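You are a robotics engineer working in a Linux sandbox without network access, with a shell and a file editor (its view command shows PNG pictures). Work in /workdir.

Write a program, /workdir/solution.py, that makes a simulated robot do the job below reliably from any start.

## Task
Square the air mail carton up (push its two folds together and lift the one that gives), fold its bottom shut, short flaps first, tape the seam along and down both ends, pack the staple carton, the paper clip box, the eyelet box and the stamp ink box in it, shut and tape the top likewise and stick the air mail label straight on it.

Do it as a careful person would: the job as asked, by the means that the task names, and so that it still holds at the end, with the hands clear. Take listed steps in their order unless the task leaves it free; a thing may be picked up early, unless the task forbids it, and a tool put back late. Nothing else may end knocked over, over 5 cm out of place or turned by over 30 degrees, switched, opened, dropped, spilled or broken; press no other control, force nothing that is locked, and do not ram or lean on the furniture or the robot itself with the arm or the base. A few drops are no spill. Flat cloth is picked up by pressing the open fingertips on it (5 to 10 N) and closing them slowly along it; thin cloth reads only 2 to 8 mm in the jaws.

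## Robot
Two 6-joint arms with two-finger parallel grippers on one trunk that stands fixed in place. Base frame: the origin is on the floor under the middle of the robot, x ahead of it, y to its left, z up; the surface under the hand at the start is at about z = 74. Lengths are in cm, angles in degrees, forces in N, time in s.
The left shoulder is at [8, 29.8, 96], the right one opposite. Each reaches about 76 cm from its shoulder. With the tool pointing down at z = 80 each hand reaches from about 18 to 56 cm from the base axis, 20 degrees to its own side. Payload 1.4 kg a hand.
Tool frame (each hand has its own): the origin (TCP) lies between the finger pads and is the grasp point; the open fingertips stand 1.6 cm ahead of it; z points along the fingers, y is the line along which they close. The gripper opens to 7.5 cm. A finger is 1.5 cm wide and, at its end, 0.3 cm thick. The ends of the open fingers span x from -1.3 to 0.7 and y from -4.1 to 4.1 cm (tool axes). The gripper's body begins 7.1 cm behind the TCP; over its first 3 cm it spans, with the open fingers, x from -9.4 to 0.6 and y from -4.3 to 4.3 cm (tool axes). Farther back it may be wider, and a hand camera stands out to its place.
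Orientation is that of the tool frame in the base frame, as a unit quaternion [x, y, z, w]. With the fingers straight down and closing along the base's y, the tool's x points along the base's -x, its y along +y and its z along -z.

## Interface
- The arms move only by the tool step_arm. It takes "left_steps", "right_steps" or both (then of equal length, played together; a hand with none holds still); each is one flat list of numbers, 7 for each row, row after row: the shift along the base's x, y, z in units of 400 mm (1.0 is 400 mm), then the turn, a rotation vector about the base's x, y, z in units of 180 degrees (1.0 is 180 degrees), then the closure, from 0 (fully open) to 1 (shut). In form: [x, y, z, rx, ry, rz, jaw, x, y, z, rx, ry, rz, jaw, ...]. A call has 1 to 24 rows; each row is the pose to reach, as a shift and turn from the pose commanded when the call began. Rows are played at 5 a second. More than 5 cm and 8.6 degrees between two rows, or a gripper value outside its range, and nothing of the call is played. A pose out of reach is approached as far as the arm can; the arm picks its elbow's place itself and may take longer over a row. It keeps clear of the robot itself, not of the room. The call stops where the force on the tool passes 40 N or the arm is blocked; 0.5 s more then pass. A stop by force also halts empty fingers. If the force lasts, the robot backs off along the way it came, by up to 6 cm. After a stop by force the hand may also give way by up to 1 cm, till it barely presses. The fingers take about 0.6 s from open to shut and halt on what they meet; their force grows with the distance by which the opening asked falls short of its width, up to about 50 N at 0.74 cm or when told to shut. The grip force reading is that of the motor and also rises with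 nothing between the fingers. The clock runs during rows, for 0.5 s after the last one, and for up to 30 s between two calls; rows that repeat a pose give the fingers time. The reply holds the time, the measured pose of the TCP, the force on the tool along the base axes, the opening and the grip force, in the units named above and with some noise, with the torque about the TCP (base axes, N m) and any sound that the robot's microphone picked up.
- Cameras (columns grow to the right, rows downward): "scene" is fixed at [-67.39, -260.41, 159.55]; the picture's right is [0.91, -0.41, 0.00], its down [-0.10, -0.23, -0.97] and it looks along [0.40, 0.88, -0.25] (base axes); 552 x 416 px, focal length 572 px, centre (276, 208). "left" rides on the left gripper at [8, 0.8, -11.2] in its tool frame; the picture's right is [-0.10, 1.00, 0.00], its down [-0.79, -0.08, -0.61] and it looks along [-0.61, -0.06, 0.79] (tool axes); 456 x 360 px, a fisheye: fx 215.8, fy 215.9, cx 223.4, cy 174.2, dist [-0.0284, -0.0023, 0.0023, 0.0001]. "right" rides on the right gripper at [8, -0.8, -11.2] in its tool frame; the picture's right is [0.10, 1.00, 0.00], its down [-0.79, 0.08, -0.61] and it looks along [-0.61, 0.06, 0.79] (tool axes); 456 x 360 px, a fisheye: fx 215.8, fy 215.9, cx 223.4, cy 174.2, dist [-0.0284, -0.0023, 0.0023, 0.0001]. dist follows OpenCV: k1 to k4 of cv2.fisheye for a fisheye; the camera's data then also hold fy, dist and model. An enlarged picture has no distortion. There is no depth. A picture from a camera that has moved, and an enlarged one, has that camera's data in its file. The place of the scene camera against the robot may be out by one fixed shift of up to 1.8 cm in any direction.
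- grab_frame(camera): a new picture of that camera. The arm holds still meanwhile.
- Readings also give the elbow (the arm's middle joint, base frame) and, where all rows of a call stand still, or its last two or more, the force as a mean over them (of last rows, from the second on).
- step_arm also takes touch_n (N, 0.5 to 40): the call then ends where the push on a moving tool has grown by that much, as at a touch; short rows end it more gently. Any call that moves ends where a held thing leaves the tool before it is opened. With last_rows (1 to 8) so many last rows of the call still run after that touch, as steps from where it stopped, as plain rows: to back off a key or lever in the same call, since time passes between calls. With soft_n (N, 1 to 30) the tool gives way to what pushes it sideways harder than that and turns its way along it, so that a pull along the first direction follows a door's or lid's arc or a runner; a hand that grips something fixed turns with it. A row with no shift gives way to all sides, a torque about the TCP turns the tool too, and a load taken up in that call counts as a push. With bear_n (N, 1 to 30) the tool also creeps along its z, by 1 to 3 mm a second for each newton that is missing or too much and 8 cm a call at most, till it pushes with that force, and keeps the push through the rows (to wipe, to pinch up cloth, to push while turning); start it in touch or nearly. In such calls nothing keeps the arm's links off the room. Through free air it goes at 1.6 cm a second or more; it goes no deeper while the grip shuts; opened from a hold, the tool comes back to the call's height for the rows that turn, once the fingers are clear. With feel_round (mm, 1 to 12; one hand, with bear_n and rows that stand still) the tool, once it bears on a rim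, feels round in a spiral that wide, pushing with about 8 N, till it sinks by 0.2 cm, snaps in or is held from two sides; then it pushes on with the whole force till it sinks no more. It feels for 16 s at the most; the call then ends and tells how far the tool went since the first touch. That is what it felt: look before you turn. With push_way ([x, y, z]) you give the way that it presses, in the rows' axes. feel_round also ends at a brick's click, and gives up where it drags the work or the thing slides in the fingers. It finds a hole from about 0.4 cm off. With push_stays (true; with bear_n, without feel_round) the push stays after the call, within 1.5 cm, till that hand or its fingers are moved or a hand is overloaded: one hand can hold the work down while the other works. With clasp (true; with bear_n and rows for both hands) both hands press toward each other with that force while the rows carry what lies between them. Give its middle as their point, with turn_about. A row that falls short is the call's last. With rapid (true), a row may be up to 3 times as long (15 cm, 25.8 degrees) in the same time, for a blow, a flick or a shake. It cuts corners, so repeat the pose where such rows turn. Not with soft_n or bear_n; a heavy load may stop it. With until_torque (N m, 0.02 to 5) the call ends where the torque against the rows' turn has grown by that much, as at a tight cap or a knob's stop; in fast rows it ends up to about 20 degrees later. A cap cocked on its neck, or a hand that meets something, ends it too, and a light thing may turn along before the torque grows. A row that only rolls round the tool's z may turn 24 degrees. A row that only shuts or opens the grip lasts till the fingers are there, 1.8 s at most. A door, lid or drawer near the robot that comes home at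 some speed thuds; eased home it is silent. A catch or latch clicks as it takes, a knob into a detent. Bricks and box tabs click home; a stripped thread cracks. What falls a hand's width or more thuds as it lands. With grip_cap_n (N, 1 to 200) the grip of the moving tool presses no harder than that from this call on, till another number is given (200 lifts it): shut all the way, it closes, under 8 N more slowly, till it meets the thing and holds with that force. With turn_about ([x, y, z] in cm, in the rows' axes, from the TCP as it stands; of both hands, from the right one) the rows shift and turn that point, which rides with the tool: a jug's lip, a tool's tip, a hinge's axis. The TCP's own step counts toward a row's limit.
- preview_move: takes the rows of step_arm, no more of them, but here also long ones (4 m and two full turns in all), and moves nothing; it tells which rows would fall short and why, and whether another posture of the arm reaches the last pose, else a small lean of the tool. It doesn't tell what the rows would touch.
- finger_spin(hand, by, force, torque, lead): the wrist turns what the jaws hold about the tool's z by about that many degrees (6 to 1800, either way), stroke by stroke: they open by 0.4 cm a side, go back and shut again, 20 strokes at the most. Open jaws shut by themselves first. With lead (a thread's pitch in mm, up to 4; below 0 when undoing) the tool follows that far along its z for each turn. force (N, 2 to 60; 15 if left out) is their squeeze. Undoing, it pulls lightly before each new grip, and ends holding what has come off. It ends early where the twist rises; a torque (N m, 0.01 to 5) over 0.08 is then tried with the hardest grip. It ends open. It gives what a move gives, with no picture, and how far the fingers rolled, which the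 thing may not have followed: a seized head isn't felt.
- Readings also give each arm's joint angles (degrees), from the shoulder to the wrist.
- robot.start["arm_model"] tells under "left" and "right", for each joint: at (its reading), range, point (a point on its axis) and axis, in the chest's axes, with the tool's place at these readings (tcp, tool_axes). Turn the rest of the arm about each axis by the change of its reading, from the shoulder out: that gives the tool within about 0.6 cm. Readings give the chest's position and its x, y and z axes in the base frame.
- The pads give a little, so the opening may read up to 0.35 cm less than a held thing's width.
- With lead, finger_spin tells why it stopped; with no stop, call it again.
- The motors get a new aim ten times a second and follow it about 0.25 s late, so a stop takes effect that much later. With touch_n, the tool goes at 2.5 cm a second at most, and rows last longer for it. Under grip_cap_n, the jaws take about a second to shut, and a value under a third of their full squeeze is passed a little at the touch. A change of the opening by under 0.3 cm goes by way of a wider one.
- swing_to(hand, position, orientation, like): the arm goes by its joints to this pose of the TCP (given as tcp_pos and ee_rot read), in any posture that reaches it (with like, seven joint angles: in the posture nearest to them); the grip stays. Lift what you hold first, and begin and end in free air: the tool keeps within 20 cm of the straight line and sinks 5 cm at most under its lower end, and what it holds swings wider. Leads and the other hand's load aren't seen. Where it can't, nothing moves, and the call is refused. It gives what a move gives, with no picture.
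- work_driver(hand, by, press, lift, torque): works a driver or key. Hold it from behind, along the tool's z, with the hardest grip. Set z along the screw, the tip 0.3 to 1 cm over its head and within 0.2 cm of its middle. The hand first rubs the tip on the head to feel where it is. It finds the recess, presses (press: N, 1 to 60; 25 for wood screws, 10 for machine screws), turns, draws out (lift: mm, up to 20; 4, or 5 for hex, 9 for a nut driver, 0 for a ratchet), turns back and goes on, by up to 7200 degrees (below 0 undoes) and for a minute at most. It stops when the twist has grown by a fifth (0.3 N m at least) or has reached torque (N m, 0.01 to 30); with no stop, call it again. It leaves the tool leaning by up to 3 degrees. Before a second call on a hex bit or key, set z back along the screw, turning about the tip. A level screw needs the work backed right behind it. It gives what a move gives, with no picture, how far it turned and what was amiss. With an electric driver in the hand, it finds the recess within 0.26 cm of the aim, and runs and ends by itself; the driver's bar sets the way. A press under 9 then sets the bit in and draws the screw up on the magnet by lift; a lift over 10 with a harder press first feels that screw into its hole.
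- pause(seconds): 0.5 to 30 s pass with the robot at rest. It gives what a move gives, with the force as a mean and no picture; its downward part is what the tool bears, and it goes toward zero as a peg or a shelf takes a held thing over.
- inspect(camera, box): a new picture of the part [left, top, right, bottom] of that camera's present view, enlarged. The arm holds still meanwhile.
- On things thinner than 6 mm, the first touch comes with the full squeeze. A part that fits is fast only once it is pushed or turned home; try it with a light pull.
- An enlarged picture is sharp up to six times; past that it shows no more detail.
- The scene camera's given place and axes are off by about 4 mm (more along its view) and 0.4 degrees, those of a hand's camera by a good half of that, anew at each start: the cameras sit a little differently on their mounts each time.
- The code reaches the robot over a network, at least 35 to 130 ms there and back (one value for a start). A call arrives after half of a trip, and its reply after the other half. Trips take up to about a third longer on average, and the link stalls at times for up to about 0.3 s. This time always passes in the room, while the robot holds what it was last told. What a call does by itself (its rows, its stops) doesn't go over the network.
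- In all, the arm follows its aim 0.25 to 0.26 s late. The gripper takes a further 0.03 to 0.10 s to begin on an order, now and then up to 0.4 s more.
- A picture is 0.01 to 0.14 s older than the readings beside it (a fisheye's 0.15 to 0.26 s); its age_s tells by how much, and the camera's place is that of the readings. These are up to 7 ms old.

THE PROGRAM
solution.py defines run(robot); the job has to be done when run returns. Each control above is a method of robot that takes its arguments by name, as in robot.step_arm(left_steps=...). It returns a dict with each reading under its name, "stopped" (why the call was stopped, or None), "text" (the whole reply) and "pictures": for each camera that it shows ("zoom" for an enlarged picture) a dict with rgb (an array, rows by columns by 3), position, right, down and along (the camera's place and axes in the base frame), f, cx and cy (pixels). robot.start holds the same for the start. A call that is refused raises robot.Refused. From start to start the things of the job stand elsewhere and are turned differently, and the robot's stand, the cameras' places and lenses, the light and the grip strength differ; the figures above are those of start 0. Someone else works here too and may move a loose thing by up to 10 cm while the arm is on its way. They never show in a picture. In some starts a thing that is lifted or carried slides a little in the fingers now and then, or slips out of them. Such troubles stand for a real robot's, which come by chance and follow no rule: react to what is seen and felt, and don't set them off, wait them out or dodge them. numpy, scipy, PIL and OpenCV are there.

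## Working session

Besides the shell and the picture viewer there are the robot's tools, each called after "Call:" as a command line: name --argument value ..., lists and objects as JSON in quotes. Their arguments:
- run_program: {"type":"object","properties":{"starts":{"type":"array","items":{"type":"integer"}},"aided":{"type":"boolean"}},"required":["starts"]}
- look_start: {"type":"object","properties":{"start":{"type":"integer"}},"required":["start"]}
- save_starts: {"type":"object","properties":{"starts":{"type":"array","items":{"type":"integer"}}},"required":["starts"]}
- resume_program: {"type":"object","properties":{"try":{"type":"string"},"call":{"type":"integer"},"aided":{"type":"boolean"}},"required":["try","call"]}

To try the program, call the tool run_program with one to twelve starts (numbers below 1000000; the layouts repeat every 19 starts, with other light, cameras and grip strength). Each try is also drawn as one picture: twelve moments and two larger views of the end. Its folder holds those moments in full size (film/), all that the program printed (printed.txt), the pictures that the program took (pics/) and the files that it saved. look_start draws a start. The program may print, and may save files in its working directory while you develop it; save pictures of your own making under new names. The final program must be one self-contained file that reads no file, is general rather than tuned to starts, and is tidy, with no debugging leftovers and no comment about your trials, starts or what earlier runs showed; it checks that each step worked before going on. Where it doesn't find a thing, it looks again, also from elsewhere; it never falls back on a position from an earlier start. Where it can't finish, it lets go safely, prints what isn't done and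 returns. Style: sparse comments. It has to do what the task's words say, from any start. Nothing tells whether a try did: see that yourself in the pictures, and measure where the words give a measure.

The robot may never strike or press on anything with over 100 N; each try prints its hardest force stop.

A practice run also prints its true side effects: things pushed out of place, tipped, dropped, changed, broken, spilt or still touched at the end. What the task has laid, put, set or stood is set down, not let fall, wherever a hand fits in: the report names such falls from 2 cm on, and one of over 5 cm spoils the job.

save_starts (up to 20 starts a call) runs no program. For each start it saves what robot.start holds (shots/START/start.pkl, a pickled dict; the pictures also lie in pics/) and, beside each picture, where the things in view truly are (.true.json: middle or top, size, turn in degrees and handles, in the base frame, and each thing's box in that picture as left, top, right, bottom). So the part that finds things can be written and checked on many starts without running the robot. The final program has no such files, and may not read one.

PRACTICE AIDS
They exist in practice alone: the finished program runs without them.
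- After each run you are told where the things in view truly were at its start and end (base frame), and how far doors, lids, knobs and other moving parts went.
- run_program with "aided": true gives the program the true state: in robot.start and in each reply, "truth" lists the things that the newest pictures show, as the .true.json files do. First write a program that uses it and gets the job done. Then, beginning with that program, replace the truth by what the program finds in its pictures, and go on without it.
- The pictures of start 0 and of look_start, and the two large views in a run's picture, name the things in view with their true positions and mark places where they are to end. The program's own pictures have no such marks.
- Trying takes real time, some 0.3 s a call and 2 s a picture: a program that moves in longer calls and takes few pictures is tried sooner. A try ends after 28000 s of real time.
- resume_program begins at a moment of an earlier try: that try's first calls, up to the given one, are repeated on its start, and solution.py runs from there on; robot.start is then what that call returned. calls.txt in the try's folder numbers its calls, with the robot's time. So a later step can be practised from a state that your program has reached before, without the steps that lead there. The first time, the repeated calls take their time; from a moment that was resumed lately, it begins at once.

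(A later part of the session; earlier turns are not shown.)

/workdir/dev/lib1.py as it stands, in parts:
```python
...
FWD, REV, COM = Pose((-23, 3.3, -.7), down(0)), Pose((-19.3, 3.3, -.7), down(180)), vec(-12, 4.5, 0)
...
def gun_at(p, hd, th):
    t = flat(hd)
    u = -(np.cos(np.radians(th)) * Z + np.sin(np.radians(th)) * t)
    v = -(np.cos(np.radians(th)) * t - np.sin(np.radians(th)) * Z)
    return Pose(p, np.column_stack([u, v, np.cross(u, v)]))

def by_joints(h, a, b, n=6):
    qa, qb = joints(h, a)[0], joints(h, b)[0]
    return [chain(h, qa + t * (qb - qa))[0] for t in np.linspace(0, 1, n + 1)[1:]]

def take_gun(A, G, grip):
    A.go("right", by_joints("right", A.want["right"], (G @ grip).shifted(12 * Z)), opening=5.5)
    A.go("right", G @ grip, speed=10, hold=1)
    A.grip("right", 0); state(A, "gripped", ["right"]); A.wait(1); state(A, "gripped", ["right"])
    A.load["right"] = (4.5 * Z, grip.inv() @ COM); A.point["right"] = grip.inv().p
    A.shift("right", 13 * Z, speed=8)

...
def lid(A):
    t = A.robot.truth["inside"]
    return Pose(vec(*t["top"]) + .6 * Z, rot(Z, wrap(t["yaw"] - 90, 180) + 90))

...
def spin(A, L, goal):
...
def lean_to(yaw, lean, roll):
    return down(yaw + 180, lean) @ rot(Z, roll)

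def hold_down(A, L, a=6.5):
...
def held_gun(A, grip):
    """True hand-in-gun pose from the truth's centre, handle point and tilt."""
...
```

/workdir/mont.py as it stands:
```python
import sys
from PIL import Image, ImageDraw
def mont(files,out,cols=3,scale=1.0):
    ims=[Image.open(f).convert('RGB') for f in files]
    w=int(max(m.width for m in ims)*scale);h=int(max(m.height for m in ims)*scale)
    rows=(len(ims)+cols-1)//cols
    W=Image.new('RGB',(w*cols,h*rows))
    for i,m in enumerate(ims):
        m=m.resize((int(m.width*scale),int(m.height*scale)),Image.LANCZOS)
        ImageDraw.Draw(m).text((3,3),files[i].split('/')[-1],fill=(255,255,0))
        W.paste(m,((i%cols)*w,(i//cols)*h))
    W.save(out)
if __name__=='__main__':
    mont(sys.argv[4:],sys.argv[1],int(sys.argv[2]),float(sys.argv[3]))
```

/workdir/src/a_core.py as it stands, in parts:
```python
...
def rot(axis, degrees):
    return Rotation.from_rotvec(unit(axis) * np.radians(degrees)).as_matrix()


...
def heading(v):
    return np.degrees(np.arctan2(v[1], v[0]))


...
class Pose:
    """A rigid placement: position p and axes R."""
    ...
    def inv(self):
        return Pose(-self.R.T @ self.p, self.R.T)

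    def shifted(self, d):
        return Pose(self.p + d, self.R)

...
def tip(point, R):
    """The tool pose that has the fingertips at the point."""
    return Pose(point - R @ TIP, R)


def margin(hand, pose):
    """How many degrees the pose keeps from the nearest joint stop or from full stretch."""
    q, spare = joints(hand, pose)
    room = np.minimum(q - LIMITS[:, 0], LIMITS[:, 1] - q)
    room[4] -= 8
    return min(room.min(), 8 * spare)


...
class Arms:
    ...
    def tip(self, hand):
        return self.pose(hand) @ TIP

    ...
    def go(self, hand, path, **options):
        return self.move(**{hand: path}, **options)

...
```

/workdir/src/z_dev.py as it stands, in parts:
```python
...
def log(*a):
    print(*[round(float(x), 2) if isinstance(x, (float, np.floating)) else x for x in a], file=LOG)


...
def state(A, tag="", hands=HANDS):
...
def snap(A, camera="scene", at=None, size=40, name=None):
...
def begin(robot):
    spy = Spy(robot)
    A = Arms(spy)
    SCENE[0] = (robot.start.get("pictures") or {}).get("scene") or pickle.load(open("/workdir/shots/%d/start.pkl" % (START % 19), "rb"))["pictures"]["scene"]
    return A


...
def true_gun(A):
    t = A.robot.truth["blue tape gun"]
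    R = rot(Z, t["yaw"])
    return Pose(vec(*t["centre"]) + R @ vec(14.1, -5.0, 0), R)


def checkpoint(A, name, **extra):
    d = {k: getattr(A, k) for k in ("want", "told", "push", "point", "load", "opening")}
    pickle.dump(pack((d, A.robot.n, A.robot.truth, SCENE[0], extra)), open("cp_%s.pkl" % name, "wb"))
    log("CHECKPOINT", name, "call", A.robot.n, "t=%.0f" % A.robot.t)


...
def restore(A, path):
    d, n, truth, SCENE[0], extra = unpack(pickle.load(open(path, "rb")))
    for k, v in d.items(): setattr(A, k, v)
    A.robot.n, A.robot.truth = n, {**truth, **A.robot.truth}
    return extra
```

```bash
cd /workdir && cat src/a_core.py src/z_dev.py
```

```text
"""Erect, tape, pack, shut and label an air mail carton with two arms."""
import cv2
import numpy as np
from scipy.optimize import least_squares
from scipy.spatial.transform import Rotation

X, Y, Z = np.eye(3)
HANDS = ("left", "right")
SIDE = {"left": 1.0, "right": -1.0}
TABLE = 74.0


class Failed(Exception):
    """A step that did not work and cannot be mended."""


def vec(*a):
    return np.array(a, float)


def unit(v):
    v = np.asarray(v, float)
    return v / np.linalg.norm(v)


def rot(axis, degrees):
    return Rotation.from_rotvec(unit(axis) * np.radians(degrees)).as_matrix()


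def rotvec(R):
    return Rotation.from_matrix(R).as_rotvec(degrees=True)


def wrap(angle, period=360.0):
    return (angle + period / 2) % period - period / 2


def heading(v):
    return np.degrees(np.arctan2(v[1], v[0]))


def flat(degrees):
    return vec(np.cos(np.radians(degrees)), np.sin(np.radians(degrees)), 0)


def frame(z, x):
    """Axes with z as given and x as near as possible to the given one."""
    z = unit(z)
    x = unit(x - z * np.dot(x, z))
    return np.column_stack([x, np.cross(z, x), z])


def down(yaw=0.0, lean=0.0):
    """Fingers down with the camera behind them; a lean lifts the tips toward the yaw."""
    return rot(Z, yaw) @ rot(Y, -lean) @ frame(-Z, -X)


class Pose:
    """A rigid placement: position p and axes R."""

    def __init__(self, p=(0, 0, 0), R=np.eye(3)):
        self.p, self.R = np.array(p, float), np.array(R, float)

    def __matmul__(self, other):
        if isinstance(other, Pose):
            return Pose(self.p + self.R @ other.p, self.R @ other.R)
        return self.p + np.asarray(other, float) @ self.R.T

    def inv(self):
        return Pose(-self.R.T @ self.p, self.R.T)

    def shifted(self, d):
        return Pose(self.p + d, self.R)

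    def turned(self, axis, degrees, about=None):
        Q = rot(axis, degrees)
        about = self.p if about is None else np.asarray(about, float)
        return Pose(about + Q @ (self.p - about), Q @ self.R)

    def toward(self, other, t):
        turn = Rotation.from_rotvec(t * rotvec(other.R @ self.R.T), degrees=True)
        return Pose(self.p + t * (other.p - self.p), turn.as_matrix() @ self.R)

    def gap(self, other):
        return np.linalg.norm(other.p - self.p), np.linalg.norm(rotvec(other.R @ self.R.T))


# ---------------------------------------------------------------- arm model

UPPER, FORE, FORE_BEND = 26.4, np.hypot(24.5, 6.0), np.degrees(np.arctan2(6.0, 24.5))
STIFFNESS = vec(80, 80, 80, 10, 10, 10)
TIP = vec(-0.2, 0, 1.6)
OPEN = 7.5
BODY = np.array([[x, y * side, z] for side in (-1, 1) for x, y, z in (
    (-9.4, 7.0, -7), (0.6, 7.5, -7), (-9.4, 4.3, -10), (8.5, 1.6, -10), (10.3, 1.6, -12), (-4.4, 4, -17))])
LIMITS = np.array([[-148, 148], [-88, 118], [22, 175], [-88, 88], [2, 178], [-118, 118]], float)


def joints(hand, pose):
    """The six joint angles for a tool pose, and the arm's spare length."""
    x, _, z = pose.R.T
    wrist = pose.p - 16.63 * z - 4.4 * x - vec(6, 30 * SIDE[hand], 96)
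    q1 = heading(wrist)
    out, side = flat(q1), flat(q1 + 90)
    pitch = np.degrees(np.arctan2(-z[2], z @ out))
    swing = np.degrees(np.arcsin(np.clip(z @ side, -1, 1)))
    r = wrist @ out - 2 - 7.4 * np.cos(np.radians(pitch))
    h = wrist[2] + 7.4 * np.sin(np.radians(pitch))
    d = np.hypot(r, h)
    bend = np.degrees(np.arccos(np.clip((d * d - UPPER ** 2 - FORE ** 2) / (2 * UPPER * FORE), -1, 1)))
    q2 = np.degrees(np.arctan2(r, h) - np.arctan2(FORE * np.sin(np.radians(bend)),
                                                  UPPER + FORE * np.cos(np.radians(bend))))
    q3 = bend + FORE_BEND
    q4 = wrap(pitch - (q2 + q3 - 90))
    rest = rot(Z, q1) @ rot(Y, pitch) @ rot(Z, swing) @ frame(X, -Z)
    roll = heading(rest.T @ x)
    return vec(q1, q2, q3, q4, 90 + swing, roll), UPPER + FORE - d


def chain(hand, q):
    """The tool pose at these joint angles, with each joint's place and axis."""
    base, turn = vec(6, 30 * SIDE[hand], 96), rot(Z, q[0])
    shoulder = base + 2 * turn[:, 0]
    elbow = shoulder + UPPER * (turn @ rot(Y, q[1]))[:, 2]
    knuckle = elbow + FORE * (turn @ rot(Y, q[1] + q[2] - FORE_BEND))[:, 2]
    link = turn @ rot(Y, q[1] + q[2] + q[3] - 90)
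    wrist = knuckle + 7.4 * link[:, 0]
    R = link @ rot(Z, q[4] - 90) @ frame(X, -Z) @ rot(Z, q[5])
    places = np.array([base, shoulder, elbow, knuckle, wrist, wrist])
    axes = np.array([Z, turn[:, 1], turn[:, 1], turn[:, 1], link[:, 2], R[:, 2]])
    return Pose(wrist + 16.63 * R[:, 2] + 4.4 * R[:, 0], R), places, axes


def loaded(hand, pose, forces):
    """The command under which the soft arm stands at the pose and exerts these (force, tool point) pairs.

    At a joint's stop the first pair's point keeps its place and the orientation gives way."""
    q, point = joints(hand, pose)[0], forces[0][1]
    reached, places, axes = chain(hand, q)
    torques = sum(np.einsum("ij,ij->i", axes, np.cross((pose @ at - places) / 100, force)) for force, at in forces)
    q = q + np.degrees(torques / STIFFNESS)
    goal = chain(hand, q)[0] @ point + pose @ point - reached @ point
    for _ in range(10):
        q = np.clip(q, *LIMITS.T)
        reached, places, axes = chain(hand, q)
        miss = goal - reached @ point
        if np.linalg.norm(miss) < 0.02:
            break
        levers = np.cross(axes, reached @ point - places) * ((q > LIMITS[:, 0]) & (q < LIMITS[:, 1]))[:, None]
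        q = q + np.degrees(levers @ np.linalg.solve(levers.T @ levers + 9 * np.eye(3), miss))
    return reached


def tip(point, R):
    """The tool pose that has the fingertips at the point."""
    return Pose(point - R @ TIP, R)


def margin(hand, pose):
    """How many degrees the pose keeps from the nearest joint stop or from full stretch."""
    q, spare = joints(hand, pose)
    room = np.minimum(q - LIMITS[:, 0], LIMITS[:, 1] - q)
    room[4] -= 8
    return min(room.min(), 8 * spare)


def clearance(hand, pose):
    """How far the hand's body and wrist keep from the table and from the robot's own beam."""
    points = np.vstack([pose @ BODY, chain(hand, joints(hand, pose)[0])[1][3:5] - 4 * Z - 3 * X])
    return min(points[:, 2].min() - TABLE, np.maximum(points[:, 0] - 13, points[:, 2] - 90).min())


class Arms:
    """Moves both arms. A waypoint is a pose, or a pose and the force that the hand is to exert there."""

    def __init__(self, robot):
        self.robot = robot
        self.last = robot.start
        self.want = {h: self.pose(h) for h in HANDS}
        self.told = dict(self.want)
        self.push = {h: np.zeros(3) for h in HANDS}
        self.point = {h: TIP for h in HANDS}
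        self.load = {h: (np.zeros(3), TIP) for h in HANDS}
        self.opening = {h: OPEN for h in HANDS}

    def pose(self, hand):
        return Pose(self.last[hand + "_tcp_pos"], Rotation.from_quat(self.last[hand + "_ee_rot"]).as_matrix())

    def tip(self, hand):
        return self.pose(hand) @ TIP

    def force(self, hand):
        return np.array(self.last.get(hand + "_mean force", self.last[hand + "_force"]))

    def width(self, hand):
        return self.last[hand + "_gripper_width"]

    def wait(self, seconds=0.5):
        self.last = self.robot.pause(seconds=seconds)

    def move(self, left=None, right=None, speed=20.0, spin=40.0, opening=None, hold=0, **options):
        """Go through one waypoint or a list of them a hand; returns why that was cut short, or None."""
        paths = {h: p if isinstance(p, list) else [p] for h, p in zip(HANDS, (left, right)) if p is not None}
        legs = max(len(p) for p in paths.values())
        for h, p in paths.items():
            p = [w if isinstance(w, tuple) else (w, np.zeros(3)) for w in p]
            paths[h] = [(self.want[h], self.push[h])] + p + p[-1:] * (legs - len(p))
            asked = opening.get(h) if isinstance(opening, dict) else opening
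            self.opening[h] = self.opening[h] if asked is None else asked

        def lasts(a, b):
            far, turn = a[0].gap(b[0])
            return max(far / speed, turn / spin, np.linalg.norm(b[1] - a[1]) / (3 * speed), 1e-6)

        ends = np.cumsum([0] + [max(lasts(p[i], p[i + 1]) for p in paths.values()) for i in range(legs)])
        marks = [0.0]
        for end in ends[1:]:
            if end - marks[-1] > 0.12 or end == ends[-1]:
                marks += list(np.linspace(marks[-1], end, max(int(np.ceil((end - marks[-1]) * 5 - 1e-6)), 1) + 1)[1:])
        rows, before = [], self.told
        for t in marks[1:] + marks[-1:] * hold:
            i = int(np.clip(np.searchsorted(ends, t - 1e-9) - 1, 0, legs - 1))
            share = min((t - ends[i]) / (ends[i + 1] - ends[i]), 1.0)
            row = {}
            for h, p in paths.items():
                push = p[i][1] + share * (p[i + 1][1] - p[i][1])
                row[h] = loaded(h, p[i][0].toward(p[i + 1][0], share), [(push, self.point[h]), self.load[h]])
            parts = max(int(max(np.divide(before[h].gap(row[h]), (4.9, 8.5)))) + 1 for h in row)
            rows += [{h: before[h].toward(row[h], (k + 1) / parts) for h in row} for k in range(parts)]
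            before = row
        why = self._play(rows, options)
        for h, p in paths.items():
            self.want[h], self.push[h] = (self.pose(h), np.zeros(3)) if why else p[-1]
        return why

    def _play(self, rows, options):
        size = -(-len(rows) // -(-len(rows) // 24))
        for first in range(0, len(rows), size):
            part = {h: [row[h] for row in rows[first:first + size]] for h in rows[0]}
            steps = {h + "_steps": [float(v) for pose in poses for v in
                                    (*(pose.p - self.told[h].p) / 40, *rotvec(pose.R @ self.told[h].R.T) / 180,
                                     1 - self.opening[h] / OPEN)] for h, poses in part.items()}
            self.last = self.robot.step_arm(**steps, **options)
            short = [h for h in part if any(k.startswith(h + " hand out of reach") for k in self.last)]
            why = self.last["stopped"] or ("out of reach" if short else None)
            for h, poses in part.items():
                if h in short or "the measured one" in (why or ""):
                    self.told[h] = self.pose(h)
                elif why:
                    way = [a.toward(b, t) for a, b in zip([self.told[h]] + poses, poses) for t in np.linspace(0, 1, 21)]
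                    self.told[h] = min(way, key=lambda p: np.dot(p.gap(self.pose(h)), (1.0, 0.2)))
                else:
                    self.told[h] = poses[-1]
            if why:
                return why
        return None

    def go(self, hand, path, **options):
        return self.move(**{hand: path}, **options)

    def shift(self, hand, by, **options):
        return self.go(hand, self.want[hand].shifted(by), **options)

    def grip(self, hand, opening, **options):
        self.go(hand, (self.want[hand], self.push[hand]), opening=opening, **options)
        return self.width(hand)


# ---------------------------------------------------------------- development aids
import os, pickle, time, json
np.set_printoptions(precision=2, suppress=True, linewidth=200)
LOG = open("log.txt", "a", buffering=1)
T0 = time.time()
START = int(os.getcwd().split("start")[-1].split("_")[0]) if "start" in os.getcwd() else -1


def log(*a):
    print(*[round(float(x), 2) if isinstance(x, (float, np.floating)) else x for x in a], file=LOG)


def fmt(v, n=1):
    return "(" + " ".join("%.*f" % (n, x) for x in np.ravel(v)) + ")"


class Spy:
    def __init__(self, robot):
        self.r, self.start, self.Refused, self.n, self.truth, self.t = robot, robot.start, robot.Refused, 0, {}, 0
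        self.note(robot.start)

    def note(self, r):
        if r.get("truth"):
            self.truth.update({t["name"].replace("air mail carton ", ""): t for t in r["truth"]})
        self.t = r.get("time_s", self.t)

    def __getattr__(self, name):
        f = getattr(self.r, name)

        def call(**k):
            self.n += 1
            r = f(**k)
            self.note(r)
            if r.get("stopped") and "as much as was asked" not in r["stopped"]:
                log("   [%d %s] STOP %s" % (self.n, name, str(r["stopped"])[:150]))
            for line in r["text"].split("\n"):
                if line and not line.startswith(("left_", "right_", "time_s", "chest", "left joints", "right joints", "taken", "stopped", "stops so far")) and "times; it has" not in line:
                    log("   [%d %s] %s" % (self.n, name, line[:250]))
            return r
        return call


def state(A, tag="", hands=HANDS):
    s = "[%d] %s" % (A.robot.n, tag)
    for h in hands:
        p = A.pose(h)
        e, r = p.p - A.want[h].p, rotvec(p.R @ A.want[h].R.T)
        s += " | %s %s e%s%s F%s w%.1f" % (h[0], fmt(A.tip(h)), fmt(e), " r" + fmt(r, 0) if np.abs(r).max() > 2.5 else "", fmt(A.force(h), 0), A.width(h))
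    log(s + "  " + angles(A))


def angles(A):
    T = A.robot.truth
    skip = ("back wall", "right wall")
    return " ".join("%s=%.0f" % ("".join(w[0] for w in n.split()[:2]), t["now"]) for n, t in sorted(T.items()) if abs(t.get("now", 0)) > 2.5 and n not in skip)


def snap(A, camera="scene", at=None, size=40, name=None):
    if at is None:
        r = A.robot.grab_frame(camera=camera)
        pic = r["pictures"][camera]
    else:
        c = SCENE[0]
        d = np.array(at) - c["position"]
        z = d @ c["along"]
        u, v, s = c["cx"] + c["f"] * (d @ c["right"]) / z, c["cy"] + c["f"] * (d @ c["down"]) / z, c["f"] * size / z / 2
        box = [int(max(u - s, 0)), int(max(v - .75 * s, 0)), int(min(u + s, 552)), int(min(v + .75 * s, 416))]
        pic = A.robot.inspect(camera="scene", box=box)["pictures"]["zoom"]
    if name:
        cv2.imwrite("s_%03d_%s.png" % (A.robot.n, name), pic["rgb"][:, :, ::-1])
    return pic


SCENE = [None]


def begin(robot):
    spy = Spy(robot)
    A = Arms(spy)
    SCENE[0] = (robot.start.get("pictures") or {}).get("scene") or pickle.load(open("/workdir/shots/%d/start.pkl" % (START % 19), "rb"))["pictures"]["scene"]
    return A


def true_carton(A):
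    """Frame: x along the length, y across, z from the bottom to the top."""
    T = A.robot.truth
    c = {n: vec(*t["centre"]) for n, t in T.items() if "wall" in n and "centre" in t}
    z = vec(*T["left wall"]["axis"]) * -1
    x = vec(*T["back top flap"]["axis"]) if "back top flap" in T else c["left wall"] - c["right wall"]
    return Pose((c["left wall"] + c["right wall"]) / 2, frame(z, x))


def true_gun(A):
    t = A.robot.truth["blue tape gun"]
    R = rot(Z, t["yaw"])
    return Pose(vec(*t["centre"]) + R @ vec(14.1, -5.0, 0), R)


def checkpoint(A, name, **extra):
    d = {k: getattr(A, k) for k in ("want", "told", "push", "point", "load", "opening")}
    pickle.dump(pack((d, A.robot.n, A.robot.truth, SCENE[0], extra)), open("cp_%s.pkl" % name, "wb"))
    log("CHECKPOINT", name, "call", A.robot.n, "t=%.0f" % A.robot.t)


def pack(o):
    if isinstance(o, Pose): return ("__pose__", o.p, o.R)
    if isinstance(o, dict): return {k: pack(v) for k, v in o.items()}
    if isinstance(o, (list, tuple)): return type(o)(pack(v) for v in o)
    return o


def unpack(o):
    if isinstance(o, tuple) and len(o) == 3 and isinstance(o[0], str) and o[0] == "__pose__": return Pose(o[1], o[2])
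    if isinstance(o, dict): return {k: unpack(v) for k, v in o.items()}
    if isinstance(o, (list, tuple)): return type(o)(unpack(v) for v in o)
    return o


def restore(A, path):
    d, n, truth, SCENE[0], extra = unpack(pickle.load(open(path, "rb")))
    for k, v in d.items(): setattr(A, k, v)
    A.robot.n, A.robot.truth = n, {**truth, **A.robot.truth}
    return extra
```

```bash
cd /workdir && cat dev/lib1.py dev/e10.py dev/e9.py dev/geo.py
```

```text
LENGTH, WIDTH, CARD, FLAP = 21.0, 14.0, 0.38, 7.0
FWD, REV, COM = Pose((-23, 3.3, -.7), down(0)), Pose((-19.3, 3.3, -.7), down(180)), vec(-12, 4.5, 0)

def square(A, mid, g=.5, rest=4):
    R = {"left": rot(X, -40) @ down(), "right": rot(X, 40) @ down()}
    def at(h, y, z): return tip(vec(mid[0], mid[1] + SIDE[h] * y, z), R[h])
    def both(f, **o): return A.move(**{h: f(h) for h in HANDS}, **o)
    def here(h): return Pose(A.pose(h).p * vec(0, 1, 1) + A.want[h].p * X, R[h])
    both(lambda h: at(h, 20.5, 82), opening={"left": 0, "right": g})
    both(lambda h: (at(h, 20.5, 74.3), -4 * Z), speed=7, hold=1); state(A, "table")
    z = {h: A.tip(h)[2] for h in HANDS}
    both(lambda h: (at(h, 16.0, z[h]), vec(0, -SIDE[h] * 1.5, -3.5)), speed=4, hold=1); state(A, "slid")
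    both(lambda h: (here(h), vec(0, -SIDE[h] * 7, -4)), speed=4, hold=1); state(A, "held")
    left, right = here("left"), here("right")
    A.move(left=(left, vec(0, -9, -7)), right=(right, vec(0, 10, -1)), speed=4, hold=1); state(A, "pre")
    left, right = here("left"), here("right")
    fold = left @ TIP * vec(1, 1, 0) + 74.4 * Z
    span = np.linalg.norm(A.tip("left") - A.tip("right"))
    def corner(a): return fold - LENGTH * Y + 14.2 * vec(0, -np.cos(np.radians(a)), np.sin(np.radians(a)))
    def push(a, force, off, way=None):
        return Pose(corner(a) + off, R["right"]), force * unit(fold - corner(a) if way is None else way)
    off = right.p - corner(2)
    A.move(left=[(left, vec(0, -10, -7))], right=[push(a, f, off) for a, f in ((8, 13), (16, 15), (26, 15), (36, 14))], speed=4, hold=1)
    for force in (19, 23, 27, 0):
        shrunk = span - np.linalg.norm(A.tip("left") - A.tip("right")); state(A, "shrunk %.1f" % shrunk)
        if shrunk > 1.3 or not force: break
        A.move(left=(left, vec(0, -.7 * force, -9)), right=push(36, force, off), speed=4, hold=2)
    if A.robot.truth["left wall"]["now"] < 12: return False
    off = -R["right"][:, 2] * 1.2
    A.move(left=(left, vec(0, -6, -6)), right=push(45, 10, off), speed=4, opening={"right": 2.0}, hold=1); state(A, "fork")
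    A.move(left=[(left, vec(0, -5, -5))], right=[push(a, 7, off) for a in (55, 65, 75, 85)] + [push(90, 11, off, vec(0, .45, -1))], speed=7); state(A, "90")
    A.go("left", [left.shifted(vec(0, 4, 1.5)), tip(fold + vec(0, 13, 10), rot(X, -25) @ down(0, 15))]); state(A, "left off")
    A.go("right", [push(a, 10, off, vec(0, .35, -1)) for a in np.linspace(95, 135, 6)], speed=6, hold=1); state(A, "135", ["right"])
    A.wait(rest)
    A.go("right", [push(a, 0, off) for a in np.linspace(130, 75, 6)], speed=8)
    A.shift("right", -R["right"][:, 2] * 3); state(A, "free", ["right"])
    return True

def facing(h, hd, pitch, swing, roll):
    return rot(Z, hd) @ rot(Y, pitch) @ rot(Z, -SIDE[h] * swing) @ frame(X, -Z) @ rot(Z, SIDE[h] * roll)

def clasp_poses(mid, hd, pitch, swing=52, out=0):
    return {h: Pose(mid + SIDE[h] * (10.9 + out) * flat(hd + 90), facing(h, hd, pitch, swing, -90)) @ Pose((-.7, 0, -1.6)) for h in HANDS}

def clasp_way(A, keys, force, **o):
    return A.move(**{h: [(clasp_poses(*k)[h], -SIDE[h] * force * flat(k[1] + 90)) for k in keys] for h in HANDS}, **o)

def quarter(A, mid, hd, goal, tag, force=6, p0=30, span=90, top=89.8):
    P = clasp_poses(mid, hd, p0, out=3)
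    log(tag, [round(margin(h, P[h])) for h in HANDS], [round(clearance(h, P[h]), 1) for h in HANDS])
    Q = clasp_poses(mid + 8 * Z, hd, p0 + 25, out=6)
    A.move(**{h: [Q[h], P[h]] for h in HANDS}, opening=7.5)
    clasp_way(A, [(mid, hd, p0)], force, speed=4, hold=1); state(A, "clasped"); snap(A, at=mid, size=60, name=tag + "clasped")
    keys = [(mid + (goal - mid) * vec(1, 1, 0) * t + (top - mid[2]) * min(2.2 * t + .15, 1) * Z, hd * (1 - t), p0 + span * t) for t in np.linspace(0, 1, 9)]
    log([round(min(margin(h, clasp_poses(*k)[h]) for h in HANDS)) for k in keys])
    clasp_way(A, keys, force, speed=8, spin=25, hold=1); state(A, "turned"); snap(A, at=goal, size=60, name=tag + "turned")
    C = true_carton(A); log(C.p, C.R[:, 2], C.R[:, 0])
    clasp_way(A, [(goal - .5 * Z, 0, p0 + span)], force, speed=4, hold=1); state(A, "set")
    P, Q = clasp_poses(goal, 0, p0 + span), clasp_poses(goal, 0, p0 + span, out=4)
    A.move(**{h: [P[h], Q[h]] for h in HANDS}, speed=5); snap(A, at=goal, size=60, name=tag + "set")
    C = true_carton(A); log(C.p, C.R[:, 2], C.R[:, 0], angles(A))
    return C

def gun_at(p, hd, th):
    t = flat(hd)
    u = -(np.cos(np.radians(th)) * Z + np.sin(np.radians(th)) * t)
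    v = -(np.cos(np.radians(th)) * t - np.sin(np.radians(th)) * Z)
    return Pose(p, np.column_stack([u, v, np.cross(u, v)]))

def by_joints(h, a, b, n=6):
    qa, qb = joints(h, a)[0], joints(h, b)[0]
    return [chain(h, qa + t * (qb - qa))[0] for t in np.linspace(0, 1, n + 1)[1:]]

def take_gun(A, G, grip):
    A.go("right", by_joints("right", A.want["right"], (G @ grip).shifted(12 * Z)), opening=5.5)
    A.go("right", G @ grip, speed=10, hold=1)
    A.grip("right", 0); state(A, "gripped", ["right"]); A.wait(1); state(A, "gripped", ["right"])
    A.load["right"] = (4.5 * Z, grip.inv() @ COM); A.point["right"] = grip.inv().p
    A.shift("right", 13 * Z, speed=8)

def put_gun(A, G, grip):
    H = G @ grip
    A.go("right", by_joints("right", A.want["right"], H.shifted(13 * Z)), spin=30, speed=14); A.go("right", H, speed=8, hold=1)
    A.load["right"] = (0 * Z, TIP); A.point["right"] = TIP
    A.go("right", H); A.grip("right", 5.5); A.shift("right", 12 * Z)

def lid(A):
    t = A.robot.truth["inside"]
    return Pose(vec(*t["top"]) + .6 * Z, rot(Z, wrap(t["yaw"] - 90, 180) + 90))

def on_flap(L, hinge, inward, a, r, R, force=0, bias=0):
    c, s = np.cos(np.radians(a)), np.sin(np.radians(a))
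    normal = c * (L.R @ inward) - s * Z
    return tip(L @ (hinge + r * (c * Z + s * inward)) - .5 * normal, R), force * normal - bias * Z

def fold_short(A, L):
    """L: middle of the rim, x along the seam to the left"""
    def short(h, a, force=0, swing=24):
        return on_flap(L, vec(SIDE[h] * 10.7, 0, -.4), -SIDE[h] * X, a, 5.3, facing(h, heading(L.R[:, 0]) - 90, 78 if swing > 30 else 88, swing, 90), force)
    A.move(**{h: by_joints(h, A.want[h], short(h, -25, 0, 42)[0].shifted(SIDE[h] * 4 * L.R[:, 0])) + [short(h, -25, 0, 42)] for h in HANDS}, opening=0)
    A.move(**{h: [short(h, a, 3, 42) for a in (0, 20, 45, 65, 90)] + [short(h, a, 3) for a in (105, 125, 146)] for h in HANDS}, speed=7); state(A, "short")
    A.wait(12)
    A.move(**{h: [short(h, 120), short(h, 90), short(h, 55), short(h, 60, 0, 50)[0].shifted(9.5 * Z)] for h in HANDS}, speed=10)
    snap(A, at=L.p, size=50); state(A, "free")

def fold_long(A, L, T=50, off=2.5):
    hd = heading(L.R[:, 0]) - 90
    touch = {"left": vec(-5.2, 1.9, -2.5), "right": vec(.65, -2.3, -3.5)}
    def long(h, a, share=1.0):
        slope = np.interp(a, (0, 30, 50, 70, 85), (45, 50, 62, 78, 86))
        R = facing(h, hd, slope + 14, 55, 0) if h == "left" else facing(h, hd, 110 - slope, 55, 45)
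        inward = -SIDE[h] * L.R[:, 1]
        edge = L @ (SIDE[h] * off, SIDE[h] * 7.2, .2) + 7.1 * (np.cos(np.radians(a)) * Z + np.sin(np.radians(a)) * inward)
        way = min(max(a + 8, 35), 90)
        force = share * T / 7.1 / np.cos(np.radians(way - max(a, 0))) * (np.cos(np.radians(way)) * inward - np.sin(np.radians(way)) * Z)
        return Pose(edge - R @ touch[h], R), force
    log([[round(margin(h, long(h, a)[0])) for h in HANDS] for a in (-15, 0, 45, 85)])
    A.move(**{h: [long(h, -10)[0].shifted(6.5 * Z), long(h, -10, 0)] for h in HANDS}, speed=12)
    A.point.update(touch)
    for arc in (((0, .3), (8, .8), (20, 1)), ((35, 1),), ((50, 1),), ((70, 1),), ((88, 1),)):
        A.move(**{h: [long(h, *k) for k in arc] for h in HANDS}, speed=5, hold=1); state(A, "long %d" % arc[-1][0])
        if arc[-1][0] in (20, 50): snap(A, at=L.p, size=50, name="long")
    snap(A, at=L.p, size=50, name="long"); M = lid(A); log(M.p, heading(M.R[:, 0]))
    if min(A.robot.truth[n + " bottom flap"]["now"] for n in ("front", "back")) < 60: raise Failed
    A.wait(8)
    A.move(**{h: [long(h, 70, .4), long(h, 50, 0), long(h, 30, 0), long(h, 30)[0].shifted(5 * Z)] for h in HANDS}, speed=8)
    A.point.update({h: TIP for h in HANDS})
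    snap(A, at=L.p, size=50, name="long_free"); state(A, "free")

ROOT = np.array([[x, y, -7] for x in (-9.4, .6) for y in (-3.7, 3.7)])
END = np.array([[x, y, 1.6] for x in (-1.3, .7) for y in (-.3, .3)])

def against(edge, inward, R, depth):
    """The pose in which the shut fingers, reaching so far below a level edge, just touch it or the wall under it."""
    lowest = END[np.argmin((END @ R.T)[:, 2])]
    share = np.clip((depth - ((END - lowest) @ R.T)[:, 2]) / np.maximum(((ROOT - END) @ R.T)[:, 2], .1), 0, 1)
    points = np.vstack([END, END + share[:, None] * (ROOT - END)]) @ R.T
    best = points[np.argmax(points @ inward)]
    return Pose(edge - vec(best[0], best[1], (R @ lowest)[2] + depth), R)

def spin(A, L, goal):
    ccw = wrap(heading(goal.R[:, 0]) - heading(L.R[:, 0])) > 0
    def at(h, L, out=0):
        place, inward = (vec(7.5, -7.4 - out, 0), Y) if ccw else (vec(10.9 + out, -4.5, 0), -X)
        return against(L @ (SIDE[h] * place), SIDE[h] * L.R @ inward, facing(h, 0, 62, 25, 0), 3)
    way = [L.toward(goal, k) for k in np.linspace(0, 1, 7)]
    log([[round(margin(h, at(h, K))) for h in HANDS] for K in way], [round(margin(h, at(h, L, 2.5).shifted(10 * Z))) for h in HANDS])
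    A.move(**{h: by_joints(h, A.want[h], at(h, L, 2.5).shifted(10 * Z)) + [at(h, L, 2.5)] for h in HANDS}, opening=0)
    A.move(**{h: [at(h, K) for K in way] for h in HANDS}, speed=7, hold=1); state(A, "spun")
    A.move(**{h: [at(h, goal, 2.5), at(h, goal, 2.5).shifted(10 * Z)] for h in HANDS}, speed=12)
    snap(A, at=L.p, size=50, name="spun"); M = lid(A); log(M.p, heading(M.R[:, 0]))

def lean_to(yaw, lean, roll):
    return down(yaw + 180, lean) @ rot(Z, roll)

def hold_down(A, L, a=6.5):
    R = lean_to(heading(L.R[:, 0]), 42, 0)
    def at(z, f=0): return tip(L @ (a, 0, z), R), -f * Z
    A.go("left", by_joints("left", A.want["left"], at(9)[0]) + [at(4)], opening=7.5)
    A.go("left", at(2.6, 10), speed=4, hold=1); state(A, "touch", ["left"])
    A.go("left", at(1.6, 11), speed=4, hold=1, opening=5); state(A, "half", ["left"])
    A.go("left", at(.8, 11), speed=4, hold=1, opening=3.2); state(A, "shut", ["left"])
    snap(A, at=L.p, size=50, name="held"); M = lid(A); log(M.p, heading(M.R[:, 0]))

def held_gun(A, grip):
    """True hand-in-gun pose from the truth's centre, handle point and tilt."""
    t = A.robot.truth["blue tape gun"]
    G0 = A.pose("right") @ grip.inv()
    def G(x): return Pose(G0.p + x[:3], Rotation.from_rotvec(x[3:], degrees=True).as_matrix() @ G0.R)
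    def res(x):
        g = G(x)
        return np.r_[g @ (-14.1, 5, 0) - t["centre"], g @ (-23.5, 3.3, 0) - t["handles"][0], .17 * (np.degrees(np.arccos(g.R[2, 2])) - t["tilt"]), .01 * x[3:]]
    x = least_squares(res, np.zeros(6)).x
    log("gun off", x[:3], x[3:])
    return G(x).inv() @ A.pose("right")
def run(robot):
    A = begin(robot)
    restore(A, "/workdir/runs/024_start42/cp_long.pkl")
    snap(A); L = lid(A); log(L.p, heading(L.R[:, 0]))
    spin(A, L, Pose((41, 1, 91.2), rot(Z, 152)))
    checkpoint(A, "spun")
    hold_down(A, lid(A))
    take_gun(A, true_gun(A), REV)
    L = lid(A); hd = heading(L.R[:, 0]); t = L.R[:, 0]; grip = REV
    def at(a, b, th): return gun_at(L @ (a, 0, b), hd, th) @ grip
    log([round(margin("right", at(*k))) for k in ((-15, 3, 5), (-15, -5, 0), (-12, 1.5, 0), (12, 1.5, 45), (12.3, -6, 45))])
    A.go("right", by_joints("right", A.want["right"], at(-15, 5, 5), 8), spin=30, speed=14, hold=1); state(A, "over")
    snap(A, at=L.p + 8 * Z, size=60, name="over")
    grip = held_gun(A, grip); A.point["right"] = grip.inv().p; A.load["right"] = (4.5 * Z, grip.inv() @ COM)
    A.go("right", [at(-14.5, 3, 0), at(-14.5, -5, 0)], hold=1)
    N = 6
    A.go("right", (at(-12.2, -5, 0), N * t), speed=3, hold=2); state(A, "wall")
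    A.go("right", [(at(-12.2, -.5, 0), N * t), (at(-12.2, .5, 0), 2 * t), at(-12.4, 3, 0), at(-9.5, 3.5, 5)], speed=3, hold=1); state(A, "above")
    A.go("right", [at(-9.5, 1.7, 8), (at(-9.5, 1.7, 8), -N * Z), (at(-2, 1.7, 10), -N * Z)], speed=3, hold=1); state(A, "top")
    snap(A, at=L.p, size=40, name="top")
    checkpoint(A, "top", grip=grip, L=L)
    A.go("left", [A.want["left"], A.want["left"].shifted(5 * Z)], speed=5); snap(A, at=L.p, size=40, name="off"); state(A, "off")
    R = lean_to(hd - 60, 45, -45)
    A.go("left", [tip(L @ (6, -5.6, 4), R), tip(L @ (2, -5.6, 3), R)], opening=0)
    A.go("left", [tip(L @ (2, -5.6, .6), R), (tip(L @ (2, -5.6, .6), R), -10 * Z)], speed=4, hold=1); state(A, "pinned")
    A.go("right", [(at(9.5, 1.7, 40), -N * Z)], speed=4, hold=1); state(A, "end"); snap(A, at=L.p, size=40, name="end")
    A.go("right", [at(10.5, 1.9, 45), at(13, 1.9, 48), at(13, -1.5, 48), (at(12.2, -1.5, 48), -N * t)], speed=4, hold=1); state(A, "round"); snap(A, at=L.p, size=40, name="round")
    A.go("right", [(at(12.2, -6, 48), -N * t)], speed=3, hold=1); state(A, "down"); snap(A, at=L.p, size=40, name="down")
    checkpoint(A, "down", grip=grip, L=L)
    for th in (38, 30, 22, 14):
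        A.go("right", [(at(12.2, -6, th), -3 * t)], speed=5, spin=15, hold=1); state(A, "th%d" % th, ["right"])
        if "heard" in A.last["text"]: log(A.last["text"][-200:])
    snap(A, at=L.p, size=40, name="tilt")
    A.go("right", [at(15, -5, 14), at(17, 2, 14)], speed=4); state(A, "away"); snap(A, at=L.p, size=40, name="away")
def run(robot):
    A = begin(robot)
    k = START // 19
    A.robot.truth.setdefault("blue tape gun", {"centre": [39.9, -21.6, 76.9], "yaw": 10.0})
    take_gun(A, true_gun(A), FWD)
    park = Pose(vec(36, -35, 76.9) + rot(Z, 52) @ vec(10.8, -5.75, 0), rot(Z, 52))
    put_gun(A, park, FWD)
    snap(A)
    y0 = A.robot.truth["inside"]["top"][1] - 7
    A.move(left=tip(vec(38, 31, 88), down()), right=tip(vec(40, -12, 88), down()), opening=0)
    if not square(A, vec(40, y0, 74), [.4, .5, .6, .7][k % 4]): return
    snap(A, at=(40, 18, 80), size=50, name="squared"); C = true_carton(A); log(C.p, C.R[:, 2], C.R[:, 0], angles(A))
    checkpoint(A, "squared")
    low = C.p - 2.5 * Z; hd = heading(C.R[:, 0]) - 90
    P, Q = clasp_poses(low, hd, 80, 42, out=3), clasp_poses(low + 12 * Z, hd, 80, 42, out=5)
    log([round(margin(h, P[h])) for h in HANDS])
    A.move(**{h: [Q[h], P[h]] for h in HANDS}, opening=7.5)
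    clasp_way(A, [(low, hd, 80, 42)], 4, speed=4, hold=1); state(A, "carry")
    goal = vec(42, 5, low[2])
    clasp_way(A, [(low + Z, hd, 80, 42), (goal + Z, 0, 80, 42), (goal, 0, 80, 42)], 4, speed=10, hold=1); state(A, "carried")
    A.move(**{h: [clasp_poses(goal, 0, 80, 42)[h], clasp_poses(goal, 0, 80, 42, out=4)[h]] for h in HANDS}, speed=8)
    snap(A, at=goal, size=50, name="carried"); C = true_carton(A); log(C.p, C.R[:, 2], C.R[:, 0], angles(A))
    quarter(A, C.p, heading(C.R[:, 0]) - 90, vec(42, -4, 86.1), "q1")
    checkpoint(A, "stood")
    fold(A, lid(A), "b")
    checkpoint(A, "folded")
    take_gun(A, true_gun(A), REV)
    L = lid(A); hd = heading(L.R[:, 0])
    def at(a, b, th): return gun_at(L @ (a, 0, b), hd, th) @ REV
    A.go("right", by_joints("right", A.want["right"], at(-17, 0, -3), 8) + [at(-15, -5, -3)], spin=30, speed=14, hold=1); state(A, "over")
    snap(A, at=L.p, size=50, name="over"); snap(A, "left", name="over_left")
    checkpoint(A, "over")
    N = [3, 6, 3, 6][k % 4]; t = L.R[:, 0]
    A.go("right", (at(-12.2, -5, -3), N * t), speed=3, hold=2); state(A, "wall")
    A.go("right", (at(-12.2, -.5, -3), N * t), speed=3, hold=1); state(A, "up"); snap(A, at=L @ (-10, 0, 0), size=25, name="up")
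    A.go("right", [(at(-11.8, 1.1, 0), N * unit(t - Z)), (at(-10.5, 1.5, 0), -N * Z), (at(-4, 1.5, 5), -N * Z)], speed=3, hold=1); state(A, "top")
    snap(A, at=L @ (-10, 0, 0), size=25, name="top"); snap(A, "left", name="top_left")
    log([v for n, v in A.robot.truth.items() if "tape" in n])
    checkpoint(A, "top")
exec(open('/workdir/src/a_core.py').read()); exec(open('/workdir/dev/lib1.py').read())
np.set_printoptions(precision=1, suppress=True, linewidth=200)
from scipy.spatial import ConvexHull, cKDTree
def hull_pts(P, n=7):
    P=np.array(P,float); H=ConvexHull(P); out=[]
    for s in H.simplices:
        for i in range(n+1):
            for j in range(n+1-i):
                out.append((i*P[s[0]]+j*P[s[1]]+(n-i-j)*P[s[2]])/n)
    return np.unique(np.round(out,2),axis=0)
def box(x,y,z): return [[a,b,c] for a in x for b in y for c in z]
def hand_parts(h,opening=0):
    o=opening/2; parts={}
    for s in (-1,1):
        parts['f%d'%s]=hull_pts(box((-1.3,.7),(s*o,s*(o+.3)),(1.6,))+box((-9.4,.6),(s*o,s*(o+3.7)),(-7,)))
    parts['body']=hull_pts(box((-9.4,.6),(-4.3,4.3),(-7.1,-10.1)))
    parts['wrist']=hull_pts([[-4.4+3.6*np.cos(t),3.6*np.sin(t),z] for t in np.arange(8)*np.pi/4 for z in (-10,-20)],5)
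    y=.8*SIDE[h]
    parts['cam']=hull_pts(box((7,10.3),(y-1.6,y+1.6),(-10,-13.2)),3)
    return parts
def hand_pts(h,opening=0): return np.vstack(list(hand_parts(h,opening).values()))
def dist(P,Q): return cKDTree(P).query(Q)[0].min()
def seg(a,b,n=8): return np.linspace(a,b,n)
HP={(h,o):hand_pts(h,o)[::3] for h in HANDS for o in (0,2.2,3.2,7.5)}
def arm_cloud(h,P,o=0):
    pl=chain(h,joints(h,P)[0])[1]
    c=np.vstack([seg(pl[1],pl[2]),seg(pl[2],pl[3]),seg(pl[3],pl[4],3)])
    H=P@HP[(h,o)]
    return np.vstack([c,H]),np.r_[np.full(len(c),4.2),np.zeros(len(H))]
GUN=np.vstack([hull_pts(box((-29.5,-17.4),(2.2,4.4),(-1.6,1.6)),4),hull_pts([[-10.8+5.5*np.cos(t),5.75+5.5*np.sin(t),w] for t in np.arange(10)*np.pi/5 for w in (-2.9,2.9)],2),hull_pts(box((-1.25,1.25),(-1.25,2.2),(-2.9,2.9)),2)])
def cloud_dist(a,b):
    return (np.linalg.norm(a[0][:,None]-b[0][None],axis=2)-a[1][:,None]-b[1][None]).min()
def join(*cs): return np.vstack([c[0] for c in cs]),np.concatenate([c[1] for c in cs])
def gun_cloud(G): return G@GUN,np.zeros(len(GUN))
def lean_to(yaw,lean,roll):
    """body leaning toward yaw; roll 0 has the camera on the lean's side"""
    return down(yaw+180,lean)@rot(Z,roll)
```

```bash
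cd /workdir && cat show.sh mk.sh && cat > dev/e11.py <<'EOF'
def run(robot):
    A = begin(robot)
    restore(A, "/workdir/runs/026_start42/cp_spun.pkl")
    snap(A); L = lid(A); log(L.p, heading(L.R[:, 0]))
    spin(A, L, Pose((43, 2, 91.2), rot(Z, 168)))
    checkpoint(A, "spun")
    hold_down(A, lid(A))
    take_gun(A, true_gun(A), REV)
    L = lid(A); hd = heading(L.R[:, 0]); t = L.R[:, 0]; grip = REV
    def at(a, b, th): return gun_at(L @ (a, 0, b), hd, th) @ grip
    log([round(margin("right", at(*k))) for k in ((-15, 3, 5), (-15, -5, 0), (-12, 1.5, 0), (10, 1.5, 15), (12.3, -6, 45))])
    A.go("right", by_joints("right", A.want["right"], at(-15, 5, 5), 8), spin=30, speed=14, hold=1); state(A, "over")
    snap(A, at=L.p + 8 * Z, size=60, name="over")
    grip = held_gun(A, grip); A.point["right"] = grip.inv().p; A.load["right"] = (4.5 * Z, grip.inv() @ COM)
    A.go("right", [at(-14.5, 3, 0), at(-14.5, -5, 0)], hold=1)
    N = 6
    A.go("right", (at(-12.2, -5, 0), N * t), speed=3, hold=2); state(A, "wall")
    A.go("right", [(at(-12.2, -.5, 0), N * t), (at(-12.2, .5, 0), 2 * t), at(-12.4, 3, 0), at(-9.5, 3.5, 5)], speed=3, hold=1); state(A, "above")
    A.go("right", [at(-9.5, 1.7, 8), (at(-9.5, 1.7, 8), -N * Z), (at(-2, 1.7, 10), -N * Z)], speed=3, hold=1); state(A, "top")
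    snap(A, at=L.p, size=40, name="top")
    A.go("left", [A.want["left"], A.want["left"].shifted(5 * Z)], speed=5); state(A, "off")
    R = lean_to(hd - 60, 50, -90)
    A.go("left", [tip(L @ (6, -5.6, 4), R), tip(L @ (4, -5.6, 3), R)], opening=0)
    A.go("left", [tip(L @ (4, -5.6, .6), R), (tip(L @ (4, -5.6, .6), R), -10 * Z)], speed=4, hold=1); state(A, "pinned")
    A.go("right", [(at(9.5, 1.7, 15), -N * Z)], speed=4, hold=1); state(A, "end"); snap(A, at=L.p, size=40, name="end")
    checkpoint(A, "end", grip=grip, L=L)
EOF
./mk.sh dev/lib1.py dev/e11.py && python3 dev/fake.py 42 2>&1 | tail -3
```

```text
#!/bin/bash
# show.sh [cols] [scale] : log and montage of the newest run
cd /workdir; d=$(ls -d runs/* | tail -1); echo $d; cut -c1-260 $d/log.txt; python3 mont.py pics/m.png ${1:-3} ${2:-0.8} $d/s_*.png
#!/bin/bash
# usage: mk.sh files...  -> solution.py = src/[a-y]*.py + dev aids + the files
cd /workdir; cat src/[a-y]*.py src/z_dev.py "$@" > solution.py; python3 -m py_compile solution.py && echo built
built
ok
```

Call:
resume_program --try "026_start42" --call 62 --aided true

```text
start 42: the program ran to its end; ended at 196 s after 29 calls; force stops 0; side effects: air carton back bottom is still touched; ac gun is still touched; picture: runs/027_start42/film.png
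truly, at the start (base frame, cm): staple carton middle [28.8, 49.4, 75.5], turned -51.0 degrees; air mail carton inside top [35.5, 17.0, 81.3], turned -90.0 degrees; paper clip box middle [38.0, 52.9, 75.2], turned 113.0 degrees; eyelet box middle [51.8, 34.5, 75.4], turned 41.0 degrees; stamp ink box middle [52.1, 46.6, 75.7], turned -137.0 degrees; air mail label middle [53.5, -35.0, 81.5], turned -90.0 degrees; air mail carton back bottom flap middle [31.4, 3.0, 75.1], turned to 0.0 degrees (shut 90.0, open 0.0); air mail carton right bottom flap middle [31.8, -0.5, 74.4], turned to -0.0 degrees (shut 90.0, open 0.0); air mail carton back wall middle [40.0, 3.0, 75.1], turned to 178.0 degrees (shut 90.0, open 0.0); air mail carton left bottom flap middle [31.8, 20.5, 74.8], turned to 0.0 degrees (shut 90.0, open 0.0); air mail carton right wall middle [40.0, -0.5, 74.4], turned to 2.0 degrees (shut 90.0, open 0.0); air mail carton left wall middle [40.0, 20.5, 74.8], turned to 2.0 degrees (shut 90.0, open 0.0); air mail carton front bottom flap middle [31.4, 17.0, 74.2], turned to 0.0 degrees (shut 90.0, open 0.0); air mail carton left top flap middle [48.2, 20.5, 74.8], turned to 0.0 degrees (shut 90.0, open 0.0); air mail carton back top flap middle [48.6, 3.0, 75.1], turned to 0.0 degrees (shut 90.0, open 0.0); blue tape gun middle [39.9, -21.6, 76.9], turned 10.0 degrees
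truly, at the end (base frame, cm): air mail carton middle [41.5, -4.3, 86.1], turned -22.0 degrees; staple carton middle [28.8, 49.4, 75.5], turned -51.0 degrees; air mail carton inside top [44.2, 2.4, 90.6], turned -22.0 degrees; paper clip box middle [38.0, 52.9, 75.2], turned 113.0 degrees; stamp ink box middle [52.1, 46.6, 75.7], turned -137.0 degrees; air mail label middle [53.5, -35.0, 81.5], turned -90.0 degrees; air mail carton back bottom flap middle [46.2, 5.5, 91.2], turned to 90.4 degrees (shut 90.0, open 0.0); air mail carton left bottom flap middle [37.9, 4.8, 90.5], turned to 95.5 degrees (shut 90.0, open 0.0); blue tape gun middle [37.2, 5.6, 107.5], turned -23.0 degrees; air mail carton back wall middle [47.6, 8.7, 86.1], turned to 92.7 degrees (shut 90.0, open 0.0); air mail carton left wall middle [34.7, 6.3, 86.1], turned to 87.3 degrees (shut 90.0, open 0.0); air mail carton front bottom flap middle [42.9, -1.0, 91.2], turned to 90.4 degrees (shut 90.0, open 0.0); air mail carton right bottom flap middle [51.2, -0.3, 90.7], turned to 92.3 degrees (shut 90.0, open 0.0); air mail carton left top flap middle [34.7, 6.3, 77.9], turned to -0.0 degrees (shut 90.0, open 0.0); air mail carton right wall middle [54.4, -1.8, 86.1], turned to 87.3 degrees (shut 90.0, open 0.0); air mail carton front top flap middle [41.5, -4.2, 77.5], turned to 0.8 degrees (shut 90.0, open 0.0)
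truly, parts that move: air mail carton back bottom flap turns from 90 (shut) to 0 (open) degrees: 0 at the start, 0 to 90.4 on the way, 90.4 at the end; air mail carton right bottom flap turns from 90 (shut) to 0 (open) degrees: -0 at the start, -0 to 92.4 on the way, 92.3 at the end; air mail carton back wall turns from 90 (shut) to 0 (open) degrees: 178 at the start, 92.7 to 178 on the way, 92.7 at the end; air mail carton left bottom flap turns from 90 (shut) to 0 (open) degrees: 0 at the start, 0 to 95.9 on the way, 95.5 at the end; air mail carton right wall turns from 90 (shut) to 0 (open) degrees: 2 at the start, 2 to 87.3 on the way, 87.3 at the end; air mail carton left wall turns from 90 (shut) to 0 (open) degrees: 2 at the start, 2 to 87.3 on the way, 87.3 at the end; air mail carton front bottom flap turns from 90 (shut) to 0 (open) degrees: 0 at the start, 0 to 90.5 on the way, 90.4 at the end; air mail carton left top flap turns from 90 (shut) to 0 (open) degrees: 0 at the start, 0 to 0 on the way, -0 at the end
```

```bash
cd /workdir && ./show.sh 3 0.8
```

```text
runs/027_start42
[43.   0.  91.2] 143.0
[[62, 60], [60, 62], [58, 65], [56, 66], [54, 66], [53, 66], [51, 67]] [46, 47]
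[65] spun | l (39.9 10.9 87.8) e(0.4 -0.0 -1.0) F(2 0 -0) w0.0 | r (47.6 -7.1 88.6) e(0.2 -0.1 -0.2) F(-2 -1 -1) w0.0  bb=53 fb=51 lb=96 lw=87 rb=92
[44.4  1.8 91.2] 160.0
CHECKPOINT spun call 67 t=140
[69] touch | l (38.5 3.7 93.3) e(0.2 -0.3 -0.5) F(1 1 9) w7.5  bb=72 fb=83 lb=96 lw=87 rb=92
[70] half | l (38.3 3.8 92.6) e(0.1 -0.2 -0.2) F(-2 2 16) w5.0  bb=86 fb=90 lb=96 lw=87 rb=92
[71] shut | l (38.3 3.5 92.5) e(0.0 -0.5 0.5) F(-4 1 19) w3.2  bb=89 bt=3 fb=90 lb=96 lw=87 rb=92
[44.3  2.5 91.2] 158.0
[75] gripped | r (34.0 -44.5 76.8) e(0.1 0.2 0.2) F(-1 0 1) w3.7  bb=89 fb=90 lb=96 lw=87 rb=92
[76] gripped | r (34.0 -44.5 76.8) e(0.1 0.2 0.2) F(-2 1 2) w3.7  bb=89 fb=90 lb=96 lw=87 rb=92
[26, 24, 26, 50, 29]
[79] over | l (38.4 3.4 92.5) e(0.1 -0.5 0.5) F(-3 1 17) w3.2 | r (60.5 -1.9 116.2) e(0.1 -0.3 0.3) F(-4 -1 -5) w2.2  bb=89 fb=90 lb=96 lw=87 rb=92
gun off [-1.29 -0.94  0.2 ] [-5.01  5.7   0.01]
[82] wall | l (38.4 3.4 92.5) e(0.1 -0.6 0.5) F(-4 2 18) w3.2 | r (59.1 -2.2 105.0) e(0.3 -0.1 -0.9) F(8 -3 -4) w2.2  bb=89 fb=90 lb=96 lw=87 rb=92
   [83 step_arm] heard: rip
[84] above | l (38.4 3.4 92.5) e(0.1 -0.6 0.5) F(-2 3 18) w3.2 | r (55.3 -0.3 114.1) e(0.6 0.1 -0.5) F(4 0 -3) w2.2  bb=89 fb=90 lb=96 lw=87 rb=92
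   [85 step_arm] heard: rip, rip, rip
[85] top | l (38.4 3.4 92.5) e(0.1 -0.6 0.5) F(-3 2 17) w3.2 | r (46.9 3.1 112.6) e(0.8 0.0 -0.3) F(2 -0 2) w2.2  bb=90 fb=90 lb=96 lw=87 rb=92
[87] off | l (38.4 3.8 95.4) e(0.1 -0.2 -1.5) F(0 0 -1) w3.2 | r (46.9 3.1 112.6) e(0.8 0.0 -0.3) F(2 0 2) w2.2  bb=90 fb=90 lb=96 lw=87 rb=92
[89] pinned | l (43.0 8.7 91.7) e(0.3 -0.4 -0.1) F(0 -1 12) w0.0 | r (46.9 3.1 112.6) e(0.8 0.0 -0.3) F(2 -0 2) w2.2  bb=90 fb=90 lb=96 lw=87 rb=92
   [90 step_arm] heard: rip, rip, rip
[90] end | l (42.9 8.7 91.7) e(0.3 -0.4 -0.1) F(0 1 12) w0.0 | r (34.6 8.2 112.7) e(0.7 0.2 -0.1) F(1 0 3) w2.2  bb=90 fb=90 lb=96 lw=87 rb=92
CHECKPOINT end call 91 t=196
```

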